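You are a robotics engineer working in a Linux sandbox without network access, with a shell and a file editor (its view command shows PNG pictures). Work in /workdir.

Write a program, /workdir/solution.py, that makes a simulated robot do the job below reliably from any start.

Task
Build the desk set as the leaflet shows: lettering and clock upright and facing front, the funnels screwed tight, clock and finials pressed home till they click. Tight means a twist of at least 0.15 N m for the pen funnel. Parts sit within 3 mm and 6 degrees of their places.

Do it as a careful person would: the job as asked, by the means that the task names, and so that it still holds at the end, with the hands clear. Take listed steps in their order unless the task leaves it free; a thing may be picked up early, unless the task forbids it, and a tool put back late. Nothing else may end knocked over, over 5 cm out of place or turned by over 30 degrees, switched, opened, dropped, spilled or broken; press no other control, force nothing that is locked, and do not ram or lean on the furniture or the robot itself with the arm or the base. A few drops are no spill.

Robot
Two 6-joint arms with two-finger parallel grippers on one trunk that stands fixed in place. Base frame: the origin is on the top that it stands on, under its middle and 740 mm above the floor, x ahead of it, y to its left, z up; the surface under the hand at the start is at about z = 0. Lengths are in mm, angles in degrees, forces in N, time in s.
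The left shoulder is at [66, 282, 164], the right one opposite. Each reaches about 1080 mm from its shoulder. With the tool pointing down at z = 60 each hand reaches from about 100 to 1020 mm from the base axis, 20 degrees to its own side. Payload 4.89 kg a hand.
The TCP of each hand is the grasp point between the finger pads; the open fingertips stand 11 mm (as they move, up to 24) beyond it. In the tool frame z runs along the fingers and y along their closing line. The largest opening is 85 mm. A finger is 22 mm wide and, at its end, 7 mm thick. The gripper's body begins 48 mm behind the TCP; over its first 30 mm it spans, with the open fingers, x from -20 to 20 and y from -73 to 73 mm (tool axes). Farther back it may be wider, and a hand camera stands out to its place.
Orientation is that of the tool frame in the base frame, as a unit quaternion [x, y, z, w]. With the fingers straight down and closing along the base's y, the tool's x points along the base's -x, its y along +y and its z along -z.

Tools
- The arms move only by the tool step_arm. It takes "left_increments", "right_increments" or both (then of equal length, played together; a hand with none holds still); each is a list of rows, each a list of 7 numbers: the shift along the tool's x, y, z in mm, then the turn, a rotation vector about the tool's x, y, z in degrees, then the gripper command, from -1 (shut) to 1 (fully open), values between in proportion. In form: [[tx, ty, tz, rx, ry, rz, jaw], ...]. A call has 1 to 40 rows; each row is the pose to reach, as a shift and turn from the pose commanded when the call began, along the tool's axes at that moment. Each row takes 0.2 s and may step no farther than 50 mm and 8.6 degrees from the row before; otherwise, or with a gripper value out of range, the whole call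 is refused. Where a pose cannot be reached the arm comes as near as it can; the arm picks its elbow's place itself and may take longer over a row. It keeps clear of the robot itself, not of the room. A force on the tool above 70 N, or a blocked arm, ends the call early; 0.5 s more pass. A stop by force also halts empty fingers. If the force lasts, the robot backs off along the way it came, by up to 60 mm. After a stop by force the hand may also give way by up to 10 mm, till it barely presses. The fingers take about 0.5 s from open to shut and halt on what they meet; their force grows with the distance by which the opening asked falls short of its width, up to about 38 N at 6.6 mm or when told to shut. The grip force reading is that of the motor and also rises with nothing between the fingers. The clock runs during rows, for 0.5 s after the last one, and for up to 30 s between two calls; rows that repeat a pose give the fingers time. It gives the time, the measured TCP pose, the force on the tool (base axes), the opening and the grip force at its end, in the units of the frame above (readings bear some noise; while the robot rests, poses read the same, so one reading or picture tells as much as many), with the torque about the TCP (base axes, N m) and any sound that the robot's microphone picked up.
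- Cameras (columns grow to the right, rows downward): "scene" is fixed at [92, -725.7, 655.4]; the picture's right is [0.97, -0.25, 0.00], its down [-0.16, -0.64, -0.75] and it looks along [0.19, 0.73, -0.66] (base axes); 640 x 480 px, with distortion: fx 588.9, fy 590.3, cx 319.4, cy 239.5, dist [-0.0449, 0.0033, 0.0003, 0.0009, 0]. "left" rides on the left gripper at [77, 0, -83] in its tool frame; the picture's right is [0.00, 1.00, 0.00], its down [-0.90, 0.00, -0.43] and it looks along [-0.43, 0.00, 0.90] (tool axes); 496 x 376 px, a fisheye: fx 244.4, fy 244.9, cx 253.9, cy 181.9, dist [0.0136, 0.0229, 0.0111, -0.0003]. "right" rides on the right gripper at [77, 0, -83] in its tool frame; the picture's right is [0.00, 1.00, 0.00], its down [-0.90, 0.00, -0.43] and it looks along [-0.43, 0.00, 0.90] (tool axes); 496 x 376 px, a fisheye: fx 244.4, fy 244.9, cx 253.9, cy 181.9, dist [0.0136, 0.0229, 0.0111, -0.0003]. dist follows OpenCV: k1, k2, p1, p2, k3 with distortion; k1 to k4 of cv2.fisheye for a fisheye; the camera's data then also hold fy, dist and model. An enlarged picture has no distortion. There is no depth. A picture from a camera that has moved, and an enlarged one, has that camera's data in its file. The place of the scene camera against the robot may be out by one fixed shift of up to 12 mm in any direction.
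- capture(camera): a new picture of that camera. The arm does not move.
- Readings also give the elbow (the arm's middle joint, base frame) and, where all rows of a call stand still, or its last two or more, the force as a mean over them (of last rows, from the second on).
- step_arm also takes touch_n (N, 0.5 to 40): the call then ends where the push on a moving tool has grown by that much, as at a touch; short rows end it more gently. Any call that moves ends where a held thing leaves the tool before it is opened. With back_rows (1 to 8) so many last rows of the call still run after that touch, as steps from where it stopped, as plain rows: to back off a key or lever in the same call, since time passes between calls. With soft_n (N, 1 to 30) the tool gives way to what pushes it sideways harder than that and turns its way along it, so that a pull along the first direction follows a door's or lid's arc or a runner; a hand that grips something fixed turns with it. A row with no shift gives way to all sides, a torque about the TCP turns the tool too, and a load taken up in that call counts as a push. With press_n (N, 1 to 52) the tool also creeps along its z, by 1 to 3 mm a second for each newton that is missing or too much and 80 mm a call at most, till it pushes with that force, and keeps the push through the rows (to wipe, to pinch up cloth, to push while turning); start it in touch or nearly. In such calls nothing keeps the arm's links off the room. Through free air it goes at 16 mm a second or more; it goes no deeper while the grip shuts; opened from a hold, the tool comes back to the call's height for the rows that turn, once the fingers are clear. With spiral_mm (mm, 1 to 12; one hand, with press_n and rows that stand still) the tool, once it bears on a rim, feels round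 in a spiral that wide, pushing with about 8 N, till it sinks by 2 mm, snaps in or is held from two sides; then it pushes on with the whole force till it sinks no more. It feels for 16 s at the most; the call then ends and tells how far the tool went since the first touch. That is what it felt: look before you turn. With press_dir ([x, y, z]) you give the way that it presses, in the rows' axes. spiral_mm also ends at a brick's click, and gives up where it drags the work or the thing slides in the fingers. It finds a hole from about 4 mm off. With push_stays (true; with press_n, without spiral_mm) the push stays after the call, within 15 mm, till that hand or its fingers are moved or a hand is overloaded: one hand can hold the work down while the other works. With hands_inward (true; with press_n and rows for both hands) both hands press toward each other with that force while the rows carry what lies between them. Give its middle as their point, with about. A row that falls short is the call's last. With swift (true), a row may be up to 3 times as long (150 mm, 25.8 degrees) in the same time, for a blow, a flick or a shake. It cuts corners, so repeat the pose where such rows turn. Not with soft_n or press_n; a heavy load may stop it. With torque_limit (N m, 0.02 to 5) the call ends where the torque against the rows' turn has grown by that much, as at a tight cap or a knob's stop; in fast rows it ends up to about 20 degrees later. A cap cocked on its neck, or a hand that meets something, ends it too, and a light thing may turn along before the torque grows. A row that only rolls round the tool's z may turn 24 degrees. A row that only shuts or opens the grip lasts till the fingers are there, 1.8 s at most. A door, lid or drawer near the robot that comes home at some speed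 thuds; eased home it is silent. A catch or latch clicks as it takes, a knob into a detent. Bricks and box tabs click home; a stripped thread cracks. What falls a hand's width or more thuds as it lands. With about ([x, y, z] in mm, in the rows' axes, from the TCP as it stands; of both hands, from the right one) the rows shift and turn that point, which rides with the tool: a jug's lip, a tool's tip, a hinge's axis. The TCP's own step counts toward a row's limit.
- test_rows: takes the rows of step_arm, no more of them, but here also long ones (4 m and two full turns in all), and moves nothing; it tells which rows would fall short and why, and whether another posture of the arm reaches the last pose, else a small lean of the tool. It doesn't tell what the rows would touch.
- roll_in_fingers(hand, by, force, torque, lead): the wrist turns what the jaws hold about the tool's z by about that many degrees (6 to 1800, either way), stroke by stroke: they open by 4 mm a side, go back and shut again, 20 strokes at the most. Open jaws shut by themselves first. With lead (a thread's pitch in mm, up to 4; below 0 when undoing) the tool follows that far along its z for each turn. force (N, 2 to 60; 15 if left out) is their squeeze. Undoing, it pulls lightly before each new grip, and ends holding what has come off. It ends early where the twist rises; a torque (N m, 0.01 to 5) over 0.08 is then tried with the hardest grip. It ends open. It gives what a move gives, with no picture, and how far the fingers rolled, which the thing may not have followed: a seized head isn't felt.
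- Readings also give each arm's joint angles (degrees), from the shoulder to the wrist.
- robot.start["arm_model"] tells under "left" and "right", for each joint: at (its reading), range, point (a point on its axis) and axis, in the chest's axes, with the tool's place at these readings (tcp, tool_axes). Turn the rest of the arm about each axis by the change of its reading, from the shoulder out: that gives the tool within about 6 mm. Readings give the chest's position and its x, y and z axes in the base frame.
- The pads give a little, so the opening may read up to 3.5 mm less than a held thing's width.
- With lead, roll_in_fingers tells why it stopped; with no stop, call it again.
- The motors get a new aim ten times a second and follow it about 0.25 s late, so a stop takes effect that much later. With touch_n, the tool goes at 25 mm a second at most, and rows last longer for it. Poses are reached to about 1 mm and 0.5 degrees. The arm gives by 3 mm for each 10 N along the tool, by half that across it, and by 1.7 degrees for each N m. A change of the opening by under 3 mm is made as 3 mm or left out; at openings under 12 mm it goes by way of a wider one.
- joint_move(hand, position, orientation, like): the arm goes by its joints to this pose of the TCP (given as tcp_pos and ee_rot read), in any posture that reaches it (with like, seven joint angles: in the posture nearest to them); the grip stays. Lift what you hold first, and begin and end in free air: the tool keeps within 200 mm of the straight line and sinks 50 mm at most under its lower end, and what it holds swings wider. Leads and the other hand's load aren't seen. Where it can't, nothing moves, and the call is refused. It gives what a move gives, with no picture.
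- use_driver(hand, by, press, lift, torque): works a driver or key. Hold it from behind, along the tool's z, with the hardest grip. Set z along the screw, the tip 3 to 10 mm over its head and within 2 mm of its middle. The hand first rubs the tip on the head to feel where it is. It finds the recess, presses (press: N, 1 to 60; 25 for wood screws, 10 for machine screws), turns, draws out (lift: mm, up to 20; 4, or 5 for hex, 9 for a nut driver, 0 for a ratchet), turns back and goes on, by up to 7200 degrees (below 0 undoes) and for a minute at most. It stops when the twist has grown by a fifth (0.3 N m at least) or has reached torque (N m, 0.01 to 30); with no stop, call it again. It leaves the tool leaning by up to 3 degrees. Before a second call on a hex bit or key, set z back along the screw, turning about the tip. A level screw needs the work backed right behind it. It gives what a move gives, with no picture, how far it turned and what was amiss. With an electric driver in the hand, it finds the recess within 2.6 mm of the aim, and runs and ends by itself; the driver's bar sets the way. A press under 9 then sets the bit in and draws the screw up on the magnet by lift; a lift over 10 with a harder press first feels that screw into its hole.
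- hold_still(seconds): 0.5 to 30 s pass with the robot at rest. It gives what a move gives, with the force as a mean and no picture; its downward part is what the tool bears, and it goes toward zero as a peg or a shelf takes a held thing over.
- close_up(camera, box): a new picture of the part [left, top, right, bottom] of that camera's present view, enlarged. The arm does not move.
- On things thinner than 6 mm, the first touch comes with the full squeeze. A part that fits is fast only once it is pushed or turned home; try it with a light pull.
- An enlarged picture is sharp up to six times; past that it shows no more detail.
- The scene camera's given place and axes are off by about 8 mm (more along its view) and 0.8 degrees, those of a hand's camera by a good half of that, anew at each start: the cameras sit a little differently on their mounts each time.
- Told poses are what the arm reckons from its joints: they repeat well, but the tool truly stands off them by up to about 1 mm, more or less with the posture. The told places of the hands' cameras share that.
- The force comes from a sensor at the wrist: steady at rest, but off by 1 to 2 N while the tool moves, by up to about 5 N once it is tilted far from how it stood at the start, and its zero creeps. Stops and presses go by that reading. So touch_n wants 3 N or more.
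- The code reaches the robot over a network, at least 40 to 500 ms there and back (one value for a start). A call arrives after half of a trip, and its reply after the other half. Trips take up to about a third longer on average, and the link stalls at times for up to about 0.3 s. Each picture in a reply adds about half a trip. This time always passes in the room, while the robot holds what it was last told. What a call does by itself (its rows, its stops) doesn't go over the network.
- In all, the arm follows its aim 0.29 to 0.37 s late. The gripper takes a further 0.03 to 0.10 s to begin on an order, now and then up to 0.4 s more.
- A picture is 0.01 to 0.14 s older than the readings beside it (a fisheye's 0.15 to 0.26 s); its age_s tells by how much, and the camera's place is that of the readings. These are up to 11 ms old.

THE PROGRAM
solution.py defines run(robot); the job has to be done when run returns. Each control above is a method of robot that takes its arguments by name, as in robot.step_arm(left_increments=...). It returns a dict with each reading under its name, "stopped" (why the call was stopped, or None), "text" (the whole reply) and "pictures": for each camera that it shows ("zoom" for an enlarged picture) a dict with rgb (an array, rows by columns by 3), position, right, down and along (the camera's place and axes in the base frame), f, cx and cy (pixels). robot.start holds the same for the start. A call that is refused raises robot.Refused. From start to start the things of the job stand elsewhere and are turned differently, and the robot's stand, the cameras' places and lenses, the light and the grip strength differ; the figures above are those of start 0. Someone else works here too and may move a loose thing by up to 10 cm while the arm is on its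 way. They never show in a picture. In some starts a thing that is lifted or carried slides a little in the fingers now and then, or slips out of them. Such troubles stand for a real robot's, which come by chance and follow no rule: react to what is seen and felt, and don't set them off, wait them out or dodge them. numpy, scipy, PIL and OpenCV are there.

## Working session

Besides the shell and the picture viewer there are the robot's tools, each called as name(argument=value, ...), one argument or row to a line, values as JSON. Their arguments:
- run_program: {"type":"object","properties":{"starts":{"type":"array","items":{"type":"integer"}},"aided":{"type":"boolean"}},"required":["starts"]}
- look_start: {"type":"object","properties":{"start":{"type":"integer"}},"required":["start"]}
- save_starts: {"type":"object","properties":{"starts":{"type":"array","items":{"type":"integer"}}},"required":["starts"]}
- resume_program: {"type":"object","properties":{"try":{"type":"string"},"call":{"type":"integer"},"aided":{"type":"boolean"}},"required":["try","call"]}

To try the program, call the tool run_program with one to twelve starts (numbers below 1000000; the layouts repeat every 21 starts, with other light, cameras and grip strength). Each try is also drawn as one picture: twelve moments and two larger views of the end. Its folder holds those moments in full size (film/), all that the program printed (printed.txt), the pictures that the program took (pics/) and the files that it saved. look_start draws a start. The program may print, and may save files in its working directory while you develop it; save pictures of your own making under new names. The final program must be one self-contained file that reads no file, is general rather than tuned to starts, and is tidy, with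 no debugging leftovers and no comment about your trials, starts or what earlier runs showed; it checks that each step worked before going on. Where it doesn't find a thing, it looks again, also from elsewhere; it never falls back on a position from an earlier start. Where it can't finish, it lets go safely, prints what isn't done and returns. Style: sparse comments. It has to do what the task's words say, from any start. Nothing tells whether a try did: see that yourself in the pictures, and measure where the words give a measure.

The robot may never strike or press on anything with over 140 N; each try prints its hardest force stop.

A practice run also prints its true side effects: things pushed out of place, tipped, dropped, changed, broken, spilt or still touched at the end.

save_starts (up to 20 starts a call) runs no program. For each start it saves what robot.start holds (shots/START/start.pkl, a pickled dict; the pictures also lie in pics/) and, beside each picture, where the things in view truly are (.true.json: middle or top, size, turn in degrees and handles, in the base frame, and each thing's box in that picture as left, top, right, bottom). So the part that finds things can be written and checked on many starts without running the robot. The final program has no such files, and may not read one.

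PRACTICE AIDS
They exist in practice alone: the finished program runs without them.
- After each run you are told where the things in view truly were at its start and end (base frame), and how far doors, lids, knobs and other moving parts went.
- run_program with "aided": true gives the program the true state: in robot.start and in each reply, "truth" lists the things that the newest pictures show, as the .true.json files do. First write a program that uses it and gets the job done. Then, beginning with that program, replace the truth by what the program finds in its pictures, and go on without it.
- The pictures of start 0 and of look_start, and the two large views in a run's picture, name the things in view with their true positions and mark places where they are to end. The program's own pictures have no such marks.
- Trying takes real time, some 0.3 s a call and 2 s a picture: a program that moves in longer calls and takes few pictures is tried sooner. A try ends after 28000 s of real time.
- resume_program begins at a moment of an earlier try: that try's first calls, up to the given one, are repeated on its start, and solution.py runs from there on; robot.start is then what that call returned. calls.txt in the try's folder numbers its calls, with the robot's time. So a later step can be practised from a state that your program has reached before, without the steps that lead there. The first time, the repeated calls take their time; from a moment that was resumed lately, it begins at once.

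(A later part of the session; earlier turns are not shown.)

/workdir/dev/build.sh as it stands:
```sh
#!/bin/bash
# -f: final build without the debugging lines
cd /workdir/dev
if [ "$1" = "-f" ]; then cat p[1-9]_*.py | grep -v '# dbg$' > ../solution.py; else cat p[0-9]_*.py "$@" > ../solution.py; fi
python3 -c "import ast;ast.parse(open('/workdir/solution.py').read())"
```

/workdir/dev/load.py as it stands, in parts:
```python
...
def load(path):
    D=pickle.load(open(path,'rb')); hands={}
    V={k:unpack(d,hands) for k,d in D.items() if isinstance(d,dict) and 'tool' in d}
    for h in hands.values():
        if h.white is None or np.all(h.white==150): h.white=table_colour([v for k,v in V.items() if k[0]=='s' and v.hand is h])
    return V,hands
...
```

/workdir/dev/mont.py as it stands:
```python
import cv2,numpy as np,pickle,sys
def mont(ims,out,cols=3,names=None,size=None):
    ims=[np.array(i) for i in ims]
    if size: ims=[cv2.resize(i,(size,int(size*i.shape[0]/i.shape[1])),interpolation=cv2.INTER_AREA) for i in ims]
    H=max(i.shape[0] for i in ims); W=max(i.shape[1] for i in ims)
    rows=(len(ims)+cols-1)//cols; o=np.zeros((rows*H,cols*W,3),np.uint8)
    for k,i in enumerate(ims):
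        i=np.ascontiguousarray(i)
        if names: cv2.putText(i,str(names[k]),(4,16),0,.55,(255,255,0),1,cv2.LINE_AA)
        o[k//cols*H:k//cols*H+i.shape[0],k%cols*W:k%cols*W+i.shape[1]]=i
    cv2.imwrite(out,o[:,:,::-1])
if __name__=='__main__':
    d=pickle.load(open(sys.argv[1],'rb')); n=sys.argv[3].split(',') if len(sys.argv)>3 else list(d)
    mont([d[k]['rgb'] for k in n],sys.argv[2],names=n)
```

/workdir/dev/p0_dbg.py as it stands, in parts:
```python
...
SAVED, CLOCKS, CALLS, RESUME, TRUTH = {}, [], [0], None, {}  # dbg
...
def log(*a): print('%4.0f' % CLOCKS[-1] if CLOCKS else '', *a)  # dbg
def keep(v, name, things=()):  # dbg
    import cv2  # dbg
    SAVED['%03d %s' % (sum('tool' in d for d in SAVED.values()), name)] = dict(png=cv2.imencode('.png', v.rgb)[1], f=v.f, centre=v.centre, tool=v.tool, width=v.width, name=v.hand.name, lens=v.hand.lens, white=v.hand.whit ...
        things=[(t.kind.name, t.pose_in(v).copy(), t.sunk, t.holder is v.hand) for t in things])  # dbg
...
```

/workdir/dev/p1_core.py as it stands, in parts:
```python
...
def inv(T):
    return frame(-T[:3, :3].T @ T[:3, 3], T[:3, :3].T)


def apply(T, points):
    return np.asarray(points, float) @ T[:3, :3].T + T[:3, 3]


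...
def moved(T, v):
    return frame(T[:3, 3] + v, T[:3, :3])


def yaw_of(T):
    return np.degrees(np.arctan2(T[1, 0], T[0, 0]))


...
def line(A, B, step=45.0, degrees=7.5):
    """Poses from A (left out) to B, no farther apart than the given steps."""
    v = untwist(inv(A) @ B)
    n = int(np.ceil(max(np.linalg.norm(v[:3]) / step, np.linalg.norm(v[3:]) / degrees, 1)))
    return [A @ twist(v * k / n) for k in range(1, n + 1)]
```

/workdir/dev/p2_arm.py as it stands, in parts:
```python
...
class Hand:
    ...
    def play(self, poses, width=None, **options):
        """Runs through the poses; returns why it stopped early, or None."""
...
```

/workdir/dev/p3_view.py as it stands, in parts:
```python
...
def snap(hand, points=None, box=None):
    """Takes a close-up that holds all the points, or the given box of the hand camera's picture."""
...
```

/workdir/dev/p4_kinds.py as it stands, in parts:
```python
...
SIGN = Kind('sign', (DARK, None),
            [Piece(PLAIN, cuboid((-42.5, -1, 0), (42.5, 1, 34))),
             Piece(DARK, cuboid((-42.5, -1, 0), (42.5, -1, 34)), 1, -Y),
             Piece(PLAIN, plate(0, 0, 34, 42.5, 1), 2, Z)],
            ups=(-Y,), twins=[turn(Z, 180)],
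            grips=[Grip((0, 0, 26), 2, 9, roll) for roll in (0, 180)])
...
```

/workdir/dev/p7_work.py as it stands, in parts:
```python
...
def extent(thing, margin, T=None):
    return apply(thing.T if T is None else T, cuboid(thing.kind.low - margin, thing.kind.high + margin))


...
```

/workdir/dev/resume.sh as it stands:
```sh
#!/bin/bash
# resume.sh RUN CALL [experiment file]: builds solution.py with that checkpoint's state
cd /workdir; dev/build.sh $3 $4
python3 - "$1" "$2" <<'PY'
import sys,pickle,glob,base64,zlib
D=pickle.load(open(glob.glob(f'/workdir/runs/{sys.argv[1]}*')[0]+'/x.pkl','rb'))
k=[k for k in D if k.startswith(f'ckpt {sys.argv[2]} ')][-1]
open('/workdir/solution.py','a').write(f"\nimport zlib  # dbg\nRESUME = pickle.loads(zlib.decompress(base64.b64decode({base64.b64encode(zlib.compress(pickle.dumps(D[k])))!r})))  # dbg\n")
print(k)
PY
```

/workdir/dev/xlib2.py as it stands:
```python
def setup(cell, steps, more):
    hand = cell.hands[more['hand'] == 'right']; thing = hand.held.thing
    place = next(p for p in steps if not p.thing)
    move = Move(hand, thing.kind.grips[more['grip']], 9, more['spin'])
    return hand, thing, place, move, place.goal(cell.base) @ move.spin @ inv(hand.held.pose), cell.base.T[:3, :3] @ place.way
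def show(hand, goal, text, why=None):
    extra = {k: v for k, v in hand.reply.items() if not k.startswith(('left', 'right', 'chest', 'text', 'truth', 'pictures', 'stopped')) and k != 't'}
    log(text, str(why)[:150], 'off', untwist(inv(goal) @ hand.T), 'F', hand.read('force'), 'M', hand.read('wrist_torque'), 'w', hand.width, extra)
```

```bash
cd /workdir; cut -c1-170 runs/021_start3/printed.txt | head -90; cat dev/show.py; python3 -c "
import pickle;D=pickle.load(open('runs/021_start3/x.pkl','rb'));print(list(D))"
```

```text
 ckpt 162 held clock
 346   seat clock case [ 0.14  3.24  0.12  0.54 -0.07  0.27] share 0.84
 348   load [-0.98  0.13 -0.53  0.16 -0.42 -0.03] share 0.87 44.8
 348   seat clock case [-0.13 -1.78  1.58 -0.01  0.15  0.14] share 0.84
 348 ckpt 166 near clock
 364   above [ 0.08  0.2   0.39 -0.05  0.06  0.18]
 365   above [-0.14  0.13 -0.58 -0.09  0.06  0.07]
 372   squeeze short 2.28 5.972545315075137 3.5776962158234564 
 374   squeeze short 2.46 8.97153234414671 6.490937410836933 
 376   squeeze short 2.64 12.469991188297971 9.198113541368231 
 377   squeeze short 2.52 16.988224746904052 12.391309329828175 
 379     reply heard snap
 379     reply heard snap
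 379   squeeze short 1.64 19.020785661109144 14.478839492315448 snap
 382   eased short 1.54 0.9382161034266425 -0.21286368178757578
 387   verify [1.53 0.32 0.12] tilt 0.7 share 0.97
 387 ckpt 184 pillar
 403   examined pillar right [0.85] [-0.68  0.53  0.07]
 403   marks [0.4  0.07 0.3  3.93]
 403   at [194.01 204.32  51.21] axis [0.   0.01 1.  ] yaw 172.2 share 0.86 False
 403 pillar right cost 7 tilt 0 to place
 408   pre-grasp [-0.14 -0.61  0.44 -0.7  -0.09 -0.1 ] share 0.87
 412   feel None left 0.02 off [-0.09  0.62 -0.01 -0.08  0.23  0.21] F [0.  0.  0.3] snap
 414   width 14.0 24.7 F [0.  0.3 0.4]
 417 ckpt 197 held pillar
 421   seat base [ 0.48 -0.21  0.02 -0.   -0.    0.21] share 1.00
 423   load [-0.18 -0.    0.32  0.51 -0.06  0.04] share 0.81 14.0
 423   seat base [-0.14  0.11  0.27  0.   -0.    0.08] share 0.99
 423 ckpt 201 near pillar
 425   above [-0.42 -0.09  0.49  0.02 -0.39 -0.01]
 426   above [-0.01 -0.11 -0.6   0.03  0.1  -0.01]
 429   slid None short 2.80 [-1.03 -0.45 -2.81 -0.04  0.18 -0.01] F [-0.3  0.5 -0.3] 
 430   slid None short -0.30 [-0.63 -0.21  0.29 -0.05  0.02 -0.01] F [-1.3 -1.1  6.2] 
 434   verify [ 0.54  1.64 -1.11] tilt 2.5 share 0.87
 434 ckpt 208 pillar
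 444   examined pillar right [0.91] [-0.85  0.95  0.14]
 444   marks [3.72 0.11 0.23 0.11]
 444   at [201.58 259.76  51.23] axis [0.   0.02 1.  ] yaw -97.9 share 0.89 False
 444 pillar right cost 6 tilt 0 to place
 445   pre-grasp [ 0.21  0.29 -0.06  0.05 -0.17  0.02] share 0.94
 449   feel None left -0.20 off [-0.1  -0.2   0.2   0.21  0.   -0.02] F [-0.1  0.2  0.7] 
 451   width 14.0 24.9 F [0.1 0.5 0.3]
 453 ckpt 219 held pillar
 455   seat base [ 0.54  0.32 -0.06  0.    0.   -0.04] share 1.00
 457   load [ 0.02  0.17 -0.66  0.12  0.15  0.2 ] share 0.90 14.0
 457   seat base [-0.04  0.14  0.23  0.   -0.   -0.06] share 0.89
 457 ckpt 223 near pillar
 459   above [-0.26 -0.28 -0.17  0.04  0.06 -0.2 ]
 460   above [ 0.05 -0.09  0.23  0.04  0.06 -0.2 ]
 463   slid None short 2.67 [ 0.5   0.81 -2.67 -0.12  0.23  0.37] F [-0.4  0.  -0.6] 
 465   slid None short -0.73 [ 0.9   0.58  0.73 -0.05 -0.02  0.29] F [-0.5  1.5  5.7] 
 468   verify [-0.56 -4.27 -0.43] tilt 4.9 share 0.71
 468 ckpt 230 sign
 475   examined sign right [0.91] [-0.01  0.12  0.26]
 475   marks [4.71 3.6 ]
 475   at [272.75 222.11  41.31] axis [-0.01 -0.    1.  ] yaw -97.8 share 0.99 False
 475 sign right cost 7 tilt 0 to place
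 480   pre-grasp [ 0.1  -0.3  -0.07 -0.02 -0.   -0.  ] share 1.00
 484   feel None left -0.09 off [ 0.19  0.54  0.09 -0.34  0.05  0.02] F [-0.3 -0.2  0.3] 
 486   width 2.0 18.6 F [ 0.1 -0.1  0.6]
 488 ckpt 240 held sign
 497   seat pillar [ 1.06 -0.5   0.11 -0.38 -1.03  0.96] share 0.81
 497   seat pillar [ 0.66  0.34  0.04 -0.37  0.12 -0.7 ] share 0.79
 498   seat pillar [ 0.78  0.6   0.1   0.73 -1.   -0.8 ] share 0.80
 498   seat pillar [-1.16 -0.52 -0.12 -0.68  0.91  0.64] share 0.85
 498 ckpt 245 near sign
 500   above [ 0.08  0.12 -0.77  0.    0.11  0.22]
 502   above [-0.02  0.22  0.83  0.09  0.19  0.22]
 506   slid None short 29.37 [ -1.43  -0.05 -29.37  -0.66   2.31   0.14] F [-1.  -0.7  5.4] 
 509   slid None short 24.17 [ -2.67  -0.78 -24.17  -0.66   2.32   0.22] F [-0.3 -0.8  4.8] 
 512   slid None short 18.97 [ -3.54  -0.13 -18.97  -0.34   2.3    0.14] F [-1.  -0.1  5.8] 
 515   slid None short 14.07 [ -3.58  -0.73 -14.07  -0.34   2.14   0.14] F [-0.3  3.6  1.9] 
 518   slid None short 5.77 [-2.47 -0.49 -5.77 -0.26  2.06  0.14] F [-0.5  2.7  5.4] 
 520   slid None short 5.37 [-2.17 -0.41 -5.37 -0.27  1.74  0.14] F [-0.4 -0.3  5.8] 
Traceback (most recent call last):
  File "solution.py", line 1932, in run
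    step(cell, place)
    ~~~~^^^^^^^^^^^^^
  File "solution.py", line 1911, in step
    return fit_part(cell, move, thing, place)
  File "solution.py", line 1888, in fit_part
    {CLOCK: press_clock, FINIAL: press_finial, FUNNEL: screw_funnel}.get(kind, set_in)(cell, hand, place, goal, way)
    ~~~~~~~~~~~~~~~~~~~~~~~~~~~~~~~~~~~~~~~~~~~~~~~~~~~~~~~~~~~~~~~~~~~~~~~~~~~~~~~~~~^^^^^^^^^^^^^^^^^^^^^^^^^^^^^^
  File "solution.py", line 1869, in set_in
    raise Trouble(f'the {place.kind.name} does not go in')
<run_path>.Trouble: the sign does not go in
from load import *
KINDS={k.name:k for k in vars(S).values() if isinstance(k,Kind)}
def things_of(v):
    out=[]
    for n,T,sunk,held in v.extra['things']:
        t=Thing(KINDS[n],T,sunk); t.isheld=held; t.oriented=True; out.append(t)
    return out
def pic(v,lines=True):
    im=np.ascontiguousarray(np.uint8(np.clip(v.balanced*170,0,255)))
    if lines:
        ts=[t for t in things_of(v) if t.kind not in (RACK,BOARD,NEXT_DOOR,LEAFLET) and v.shows(t.middle,-100)]
        for t in ts:
            for piece,P,at,n,_ in outline(v,v.camera,t.T,t,(np.zeros(im.shape[:2],np.uint8),)*2):
                for a in at[::2]: cv2.circle(im,np.int32(a*8).tolist(),5,(0,255,255),-1,cv2.LINE_AA,3)
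    return im
if __name__=='__main__':
    V,H=load(sys.argv[1] if sys.argv[1].endswith('pkl') else glob.glob(f'/workdir/runs/{sys.argv[1]}*')[0]+'/x.pkl')
    if len(sys.argv)<3: print(list(V)); sys.exit()
    ks=list(V); sel=[]
    for a in sys.argv[2].split(','):
        if '-' in a: x,y=a.split('-'); sel+=ks[int(x):int(y)+1]
        else: sel.append(ks[int(a)])
    lines=not(len(sys.argv)>3 and sys.argv[3]=='raw')
    mont([pic(V[k],lines) for k in sel],'/tmp/o.png',cols=min(len(sel),3 if len(sel)<10 else 4),names=sel)
['ckpt 162 held clock', '000 clock seat', '001 clock near', 'ckpt 166 near clock', '002 clock done', 'ckpt 184 pillar', '003 pillar', '004 pillar', '005 pillar pre', 'ckpt 197 held pillar', '006 pillar seat', '007 pillar near', 'ckpt 201 near pillar', '008 pillar done', 'ckpt 208 pillar', '009 pillar', '010 pillar', '011 pillar pre', 'ckpt 219 held pillar', '012 pillar seat', '013 pillar near', 'ckpt 223 near pillar', '014 pillar done', 'ckpt 230 sign', '015 sign', '016 sign', '017 sign pre', 'ckpt 240 held sign', '018 sign seat', '019 sign near', 'ckpt 245 near sign']
```

View /workdir/runs/021_start3/film.png

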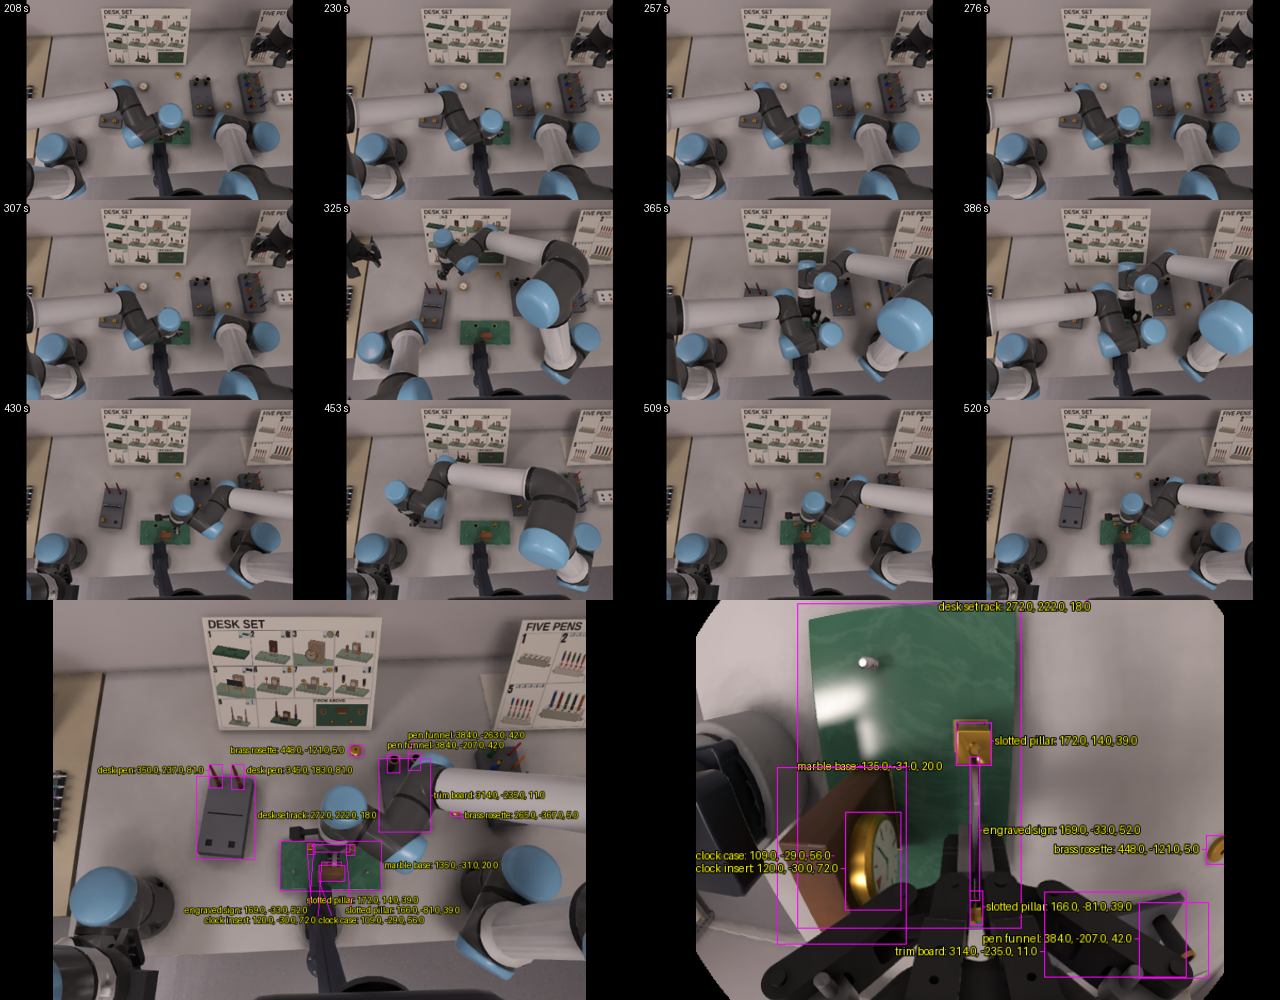

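```bash
cd /workdir; ./py dev/show.py 021 2,8,13,14,18,19
```

```text
(no output)
```

View /tmp/o.png

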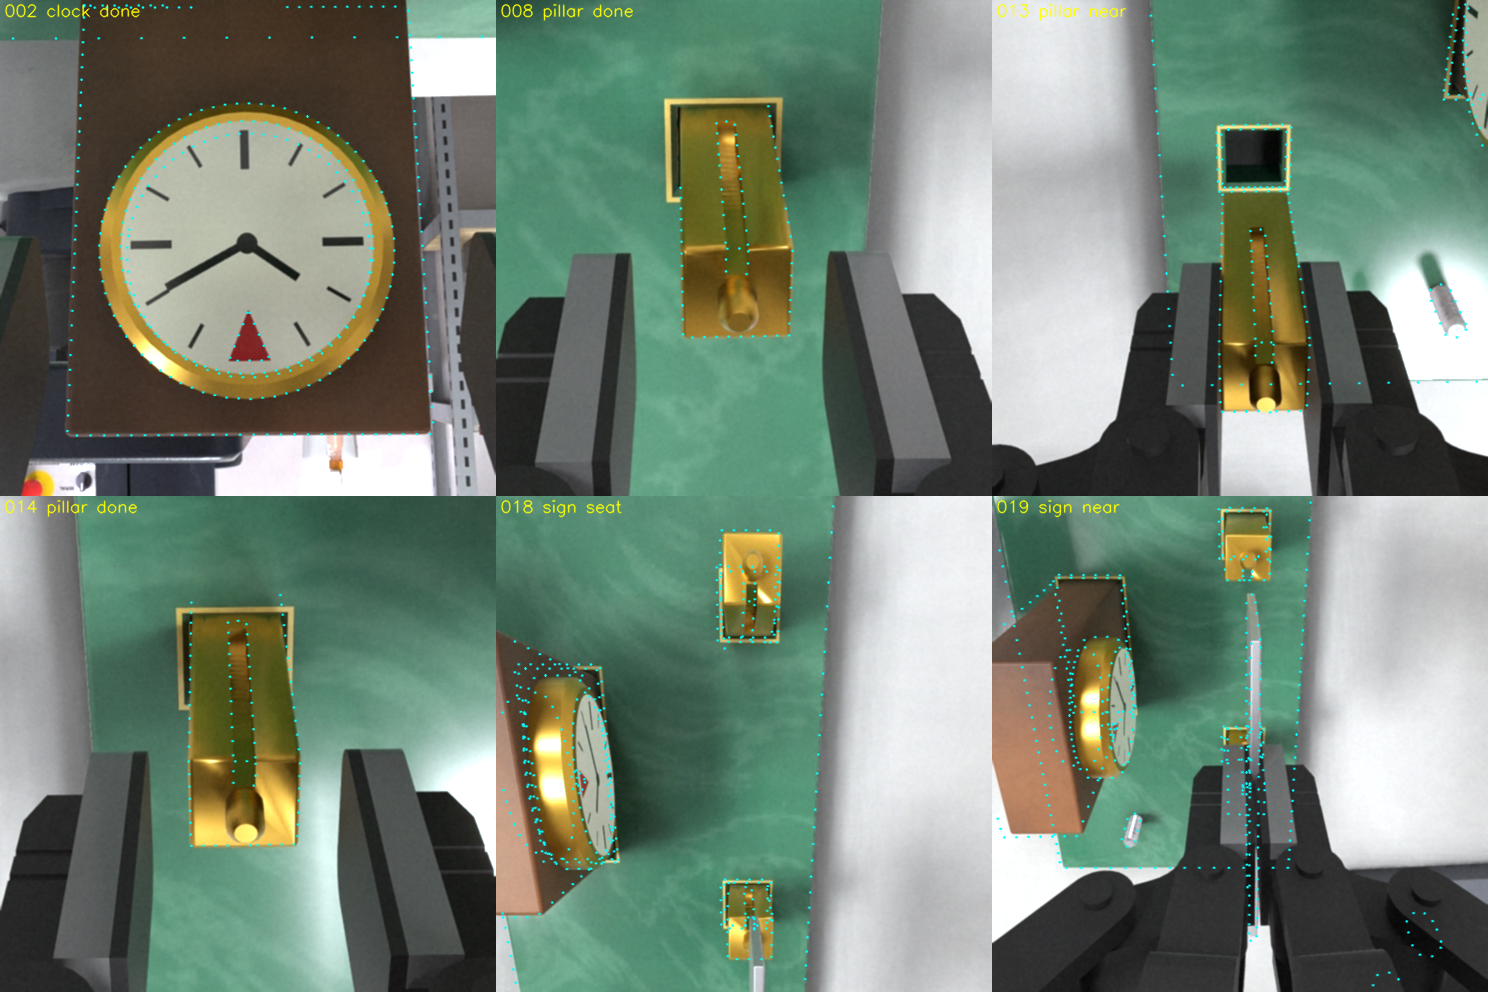

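```bash
cd /workdir; ls runs/021_start3 runs/021_start3/film runs/021_start3/pics | head -60; tail -22 runs/021_start3/calls.txt | cut -c1-200
```

```text
runs/021_start3:
calls.txt
film
film.png
pics
printed.txt
solution.py
x.pkl

runs/021_start3/film:
00_208s.png
01_230s.png
02_257s.png
03_276s.png
04_307s.png
05_325s.png
06_365s.png
07_386s.png
08_430s.png
09_453s.png
10_509s.png
11_520s.png

runs/021_start3/pics:
200_zoom.json
200_zoom.png
202_zoom.json
202_zoom.png
222_zoom.json
222_zoom.png
227_zoom.json
227_zoom.png
229_zoom.json
229_zoom.png
232_zoom.json
232_zoom.png
238_zoom.json
238_zoom.png
240_zoom.json
240_zoom.png
248_zoom.json
248_zoom.png
251_zoom.json
251_zoom.png
253_zoom.json
253_zoom.png
255_zoom.json
255_zoom.png
262_zoom.json
262_zoom.png
264_zoom.json
264_zoom.png
271_zoom.json
271_zoom.png
273_zoom.json
273_zoom.png
275_zoom.json
275_zoom.png
278_zoom.json
278_zoom.png
232 473.2 s close_up
233 474.9 s step_arm
234 475.0 s close_up
235 480.5 s step_arm
236 480.6 s close_up
237 482.0 s step_arm
238 484.5 s step_arm
239 486.1 s step_arm
240 488.4 s step_arm
241 492.4 s step_arm
242 496.6 s step_arm
243 496.6 s close_up
244 498.3 s step_arm
245 498.3 s close_up
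246 500.2 s step_arm
247 501.6 s step_arm
248 505.5 s step_arm
249 509.1 s step_arm
250 512.4 s step_arm
251 515.4 s step_arm
252 517.9 s step_arm
253 519.9 s step_arm
```

```bash
cd /workdir; cat > dev/x8.py <<'EOF'
def experiment(cell, steps, more):
    hand, thing, place, move, goal, way = setup(cell, steps, more)
    B = inv(cell.base.T)
    def state(text, why=None):
        show(hand, goal, text, why)
        v = snap(hand, np.vstack([extent(thing, 5, hand.T @ hand.held.pose)] + [extent(h.thing, 3) for h in place.hosts])); keep(v, text, cell.things)
        for t in TRUTH.get('last', ()):
            if any(w in t['name'] for w in ('pillar', 'sign')): log('      ', t['name'], apply(B, t['centre']), 'yaw %.1f' % (t['yaw'] - yaw_of(cell.base.T)), 'tilt', t['tilt'])
    state('near')
    log(TRUTH['last'][0])
    for h in place.hosts: log('model', apply(B, h.thing.middle), apply(B @ h.thing.T, (0, 0, 52)), (B @ h.thing.T)[:3, 2])
    log('sign model', apply(B @ hand.T @ hand.held.pose, SIGN.middle), 'goal', apply(B @ place.goal(cell.base), SIGN.middle))
    for gap in (6, 2): hand.move(moved(goal, -way * (place.depth + gap)), step=8)
    state('above')
    for d in (1, 3, 6, 10):
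        why = hand.play(line(hand.T, moved(goal, -way * (place.depth - d)), 1.0), touch_n=3)
        state('in %d' % d, why)
        if why: break
EOF
dev/resume.sh 021 245 "xlib2.py x8.py"
```

```text
ckpt 245 near sign
```

resume_program(
  try="021_start3",
  call=245,
  aided=true,
)

```text
start 3: the program ran to its end; ended at 507 s after 12 calls; force stops 0; side effects: none; picture: runs/022_start3/film.png
truly, at the start (base frame, mm): marble base middle [135.0, -31.0, 20.0], turned 86.0 degrees; brass rosette middle [448.0, -121.0, 5.0], turned 38.0 degrees; desk pen middle [350.0, 237.0, 81.0], turned -98.0 degrees; slotted pillar middle [202.0, 260.0, 51.0], turned -98.0 degrees; brass rosette middle [265.0, -367.0, 5.0], turned 14.0 degrees; desk pen middle [344.0, 183.0, 81.0], turned -98.0 degrees; slotted pillar middle [194.0, 204.0, 51.0], turned 172.0 degrees; engraved sign middle [272.0, 222.0, 41.0], turned -98.0 degrees; clock case middle [271.0, 67.0, 11.0], turned 5.0 degrees; pen funnel middle [384.0, -207.0, 42.0], turned -90.0 degrees; ball finial middle [259.0, -210.0, 19.0], turned 22.0 degrees; pen funnel middle [384.0, -263.0, 42.0], turned -90.0 degrees; ball finial middle [244.0, -263.0, 25.0], turned -90.0 degrees; clock insert middle [386.0, 68.0, 9.0], turned 61.0 degrees; desk set leaflet middle [614.0, 36.0, 133.0], turned -93.0 degrees; trim board middle [314.0, -235.0, 11.0], turned -90.0 degrees
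truly, at the end (base frame, mm): marble base middle [135.0, -32.0, 20.0], turned 86.0 degrees; brass rosette middle [448.0, -121.0, 5.0], turned 38.0 degrees; desk pen middle [322.0, 230.0, 81.0], turned -73.0 degrees; slotted pillar middle [170.0, -12.0, 29.0], turned 88.0 degrees; brass rosette middle [265.0, -367.0, 5.0], turned 14.0 degrees; desk pen middle [339.0, 175.0, 81.0], turned -69.0 degrees; slotted pillar middle [198.0, 120.0, 51.0], turned -159.0 degrees; engraved sign middle [258.0, 172.0, 41.0], turned -69.0 degrees; clock case middle [109.0, -30.0, 56.0], turned 87.0 degrees; pen funnel middle [384.0, -207.0, 42.0], turned -90.0 degrees; pen funnel middle [384.0, -263.0, 42.0], turned -90.0 degrees; ball finial middle [244.0, -263.0, 25.0], turned -90.0 degrees; clock insert middle [121.0, -31.0, 72.0], turned 86.0 degrees; desk set rack middle [258.0, 172.0, 18.0], turned -69.0 degrees; trim board middle [314.0, -235.0, 11.0], turned -90.0 degrees; desk set leaflet middle [614.0, 36.0, 133.0], turned -93.0 degrees
35.4], [523.7, -200.4, 235.4]], 'axis': [[0.0, 0.0, 1.0], [-0.1772, 0.9842, 0.0], [0.0, 0.0, 0.0], [-0.1772, 0.9842, 0.0], [0.1772, -0.9842, 0.0], [-0.9842, -0.1772, -0.0001], [0.0001, 0.0001, -1.0]], 'slides': [False, False, False, False, False, False, False], 'tcp': [523.7, -200.3, 93.3], 'tool_axes': [[-1.0, -0.0009, -0.0001], [-0.0009, 1.0, 0.0001], [0.0001, 0.0001, -1.0]]}}}
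        slotted pillar [ 21.22 -34.01  28.36] yaw 1.6 tilt 90
        slotted pillar [154.74 -53.61  50.25] yaw -245.4 tilt 0
        engraved sign [ 210.44 -110.17   40.14] yaw -155.4 tilt 0
 {'name': 'marble base', 'centre': [135.0, -32.0, 20.0], 'size': [240.0, 116.0, 39.0], 'yaw': 86.0, 'tilt': 0, 'foot_top_z': [0.0, 39.0]}
 model [-44.76 -34.72  38.09] [-46.54 -35.04  61.02] [-0.08 -0.01  1.  ]
 model [ 44.18 -34.07  38.38] [ 45.74 -34.48  61.33] [ 0.07 -0.02  1.  ]
 sign model [  0.3  -34.91 103.61] goal [ -0.41 -34.73  44.54]
 501 above None off [ -0.09   0.48 -36.07   0.16  -0.06  -0.19] F [0.  0.2 0.4] M [-0.03 -0.01  0.02] w 0.0 {}
 501        slotted pillar [ 21.22 -34.01  28.36] yaw 1.6 tilt 90
 501        slotted pillar [154.74 -53.61  50.25] yaw -245.4 tilt 0
 501        engraved sign [ 210.44 -110.17   40.14] yaw -155.4 tilt 0
 502 in 1 None off [ -0.24  -0.32 -33.07  -0.32  -0.05   0.38] F [0.4 0.  0.4] M [-0.01  0.05  0.03] w 0.0 {}
 502        slotted pillar [ 21.22 -34.01  28.36] yaw 1.6 tilt 90
 502        slotted pillar [154.74 -53.61  50.25] yaw -245.4 tilt 0
 502        engraved sign [ 210.44 -110.17   40.14] yaw -155.4 tilt 0
 504 in 3 None off [ -0.05  -0.53 -30.87   0.16  -0.06  -0.19] F [-0.5  0.2  0.3] M [-0.04 -0.07  0.01] w 0.0 {}
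 504        slotted pillar [ 21.22 -34.01  28.36] yaw 1.6 tilt 90
 504        slotted pillar [154.74 -53.61  50.25] yaw -245.4 tilt 0
 504        engraved sign [ 210.44 -110.17   40.14] yaw -155.4 tilt 0
 505 in 6 None off [  0.6    0.34 -28.07  -0.31   0.28  -0.19] F [-0.2  0.   0.5] M [-0.01 -0.03  0.02] w 0.0 {}
 505        slotted pillar [ 21.22 -34.01  28.36] yaw 1.6 tilt 90
 505        slotted pillar [154.74 -53.61  50.25] yaw -245.4 tilt 0
 505        engraved sign [ 210.44 -110.17   40.14] yaw -155.4 tilt 0
 507 in 10 None off [ -0.01   0.27 -23.17   0.24  -0.14   0.22] F [0.1 0.3 0.6] M [-0.05  0.01  0.03] w 0.0 {}
 507        slotted pillar [ 21.22 -34.01  28.36] yaw 1.6 tilt 90
 507        slotted pillar [154.74 -53.61  50.25] yaw -245.4 tilt 0
 507        engraved sign [ 210.44 -110.17   40.14] yaw -155.4 tilt 0
```

View /workdir/runs/022_start3/film.png

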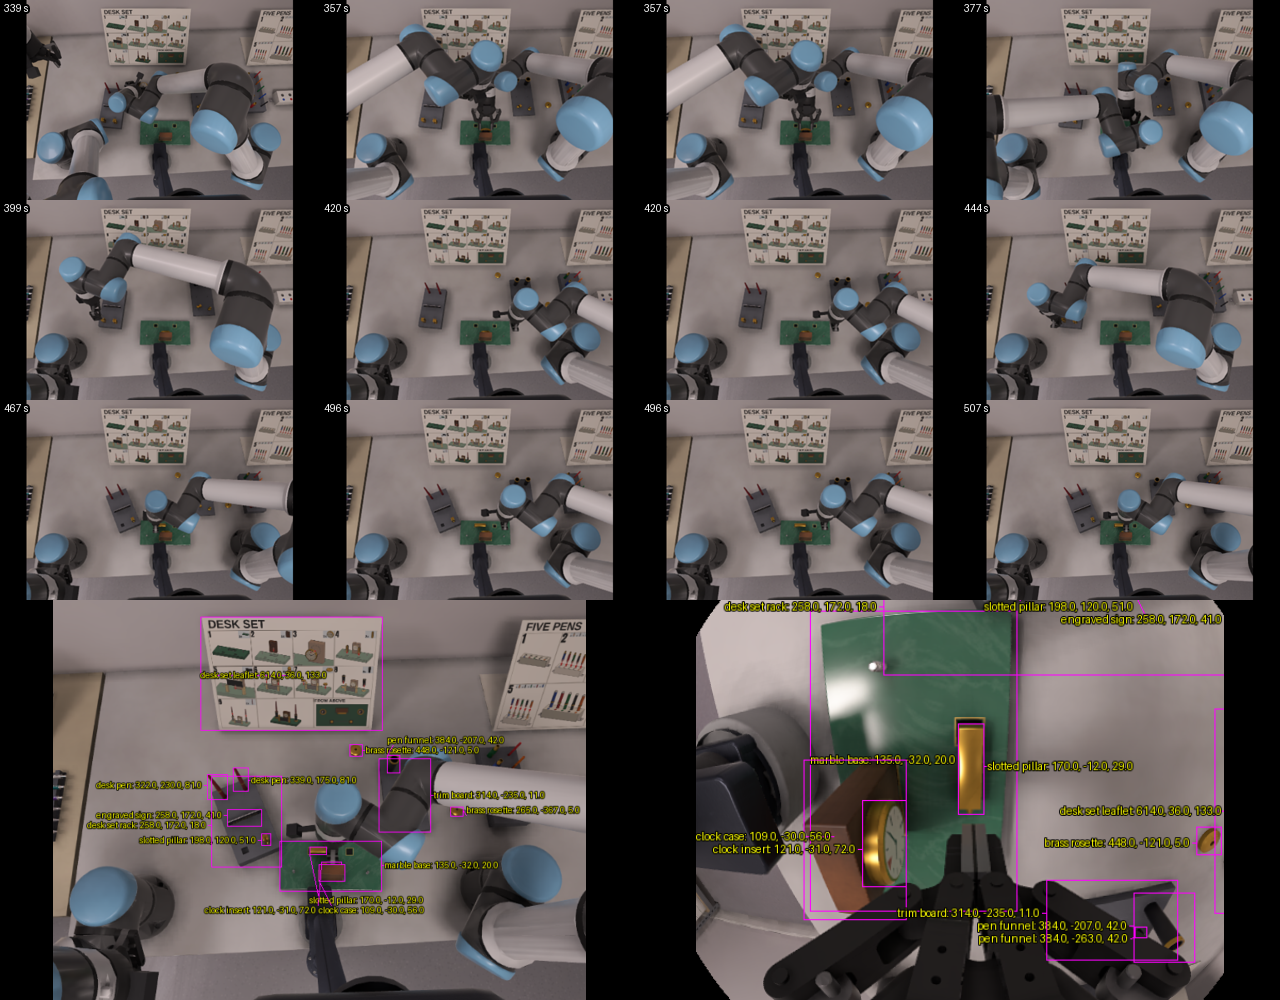

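```bash
cd /workdir; diff <(cut -d' ' -f1-4 runs/021_start3/calls.txt) <(cut -d' ' -f1-4 runs/022_start3/calls.txt) | head -30; sed -n 160,245p runs/022_start3/calls.txt | tr '\n' ';' | cut -c1-2500
```

```text
174,253c174,257
< 174 370.3 s step_arm
< 175 372.0 s step_arm
< 176 373.8 s step_arm
< 177 375.5 s step_arm
< 178 377.2 s step_arm
< 179 379.0 s step_arm
< 180 382.5 s step_arm
< 181 384.3 s step_arm
< 182 385.8 s step_arm
< 183 387.4 s step_arm
< 184 387.4 s close_up
< 185 392.3 s step_arm
< 186 394.9 s step_arm
< 187 399.2 s step_arm
< 188 401.0 s step_arm
< 189 401.0 s close_up
< 190 402.7 s step_arm
< 191 402.7 s close_up
< 192 408.3 s step_arm
< 193 408.3 s close_up
< 194 409.8 s step_arm
< 195 412.3 s step_arm
< 196 414.3 s step_arm
< 197 416.6 s step_arm
< 198 421.1 s step_arm
< 199 421.1 s close_up
< 200 422.8 s step_arm
< 201 422.8 s close_up
< 202 424.7 s step_arm
160 337.0 s step_arm;161 338.6 s step_arm;162 341.4 s step_arm;163 346.4 s step_arm;164 346.5 s close_up;165 348.3 s step_arm;166 348.4 s close_up;167 353.0 s step_arm;168 357.0 s step_arm;169 360.6 s step_arm;170 362.6 s step_arm;171 363.9 s step_arm;172 365.3 s step_arm;173 368.0 s step_arm;174 370.1 s step_arm;175 371.8 s step_arm;176 373.6 s step_arm;177 375.3 s step_arm;178 377.0 s step_arm;179 378.8 s step_arm;180 382.3 s step_arm;181 384.1 s step_arm;182 385.6 s step_arm;183 387.1 s step_arm;184 387.2 s close_up;185 392.1 s step_arm;186 394.7 s step_arm;187 399.0 s step_arm;188 400.8 s step_arm;189 400.8 s close_up;190 402.5 s step_arm;191 402.5 s close_up;192 408.1 s step_arm;193 408.1 s close_up;194 409.6 s step_arm;195 412.1 s step_arm;196 414.1 s step_arm;197 415.7 s step_arm;198 420.2 s step_arm;199 420.2 s close_up;200 421.9 s step_arm;201 421.9 s close_up;202 423.8 s step_arm;203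 425.2 s step_arm;204 427.7 s step_arm;205 429.5 s step_arm;206 431.0 s step_arm;207 432.5 s step_arm;208 432.6 s close_up;209 436.5 s step_arm;210 440.5 s step_arm;211 440.5 s close_up;212 442.2 s step_arm;213 442.3 s close_up;214 443.9 s step_arm;215 443.9 s close_up;216 445.4 s step_arm;217 447.9 s step_arm;218 449.5 s step_arm;219 451.8 s step_arm;220 454.0 s step_arm;221 454.1 s close_up;222 455.8 s step_arm;223 455.8 s close_up;224 457.7 s step_arm;225 459.0 s step_arm;226 461.6 s step_arm;227 463.3 s step_arm;228 465.4 s step_arm;229 467.2 s step_arm;230 467.3 s close_up;231 472.2 s step_arm;232 472.2 s close_up;233 473.9 s step_arm;234 474.0 s close_up;235 479.5 s step_arm;236 479.6 s close_up;237 481.0 s step_arm;238 483.5 s step_arm;239 485.1 s step_arm;240 487.4 s step_arm;241 491.4 s step_arm;242 495.6 s step_arm;243 495.6 s close_up;244 497.3 s step_arm;245 497.3 s close_up;
```

```bash
cd /workdir; cat > /tmp/z.py <<'EOF'
from load import *
V,H=load('/workdir/runs/021_start3/x.pkl')
ks=list(V)
def crop(k,x,y,r):
    im=V[ks[k]].rgb[y-r:y+r,x-r:x+r]; im=np.uint8(255*(im/255)**0.7); return cv2.resize(im,(496,496),interpolation=cv2.INTER_CUBIC)
mont([crop(19,258,100,60),crop(14,245,280,70),crop(18,255,90,60),crop(15,248,248,248),crop(16,248,248,248),crop(17,248,248,248)],'/tmp/o.png',cols=3)
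EOF
./py /tmp/z.py
```

```text
(no output)
```

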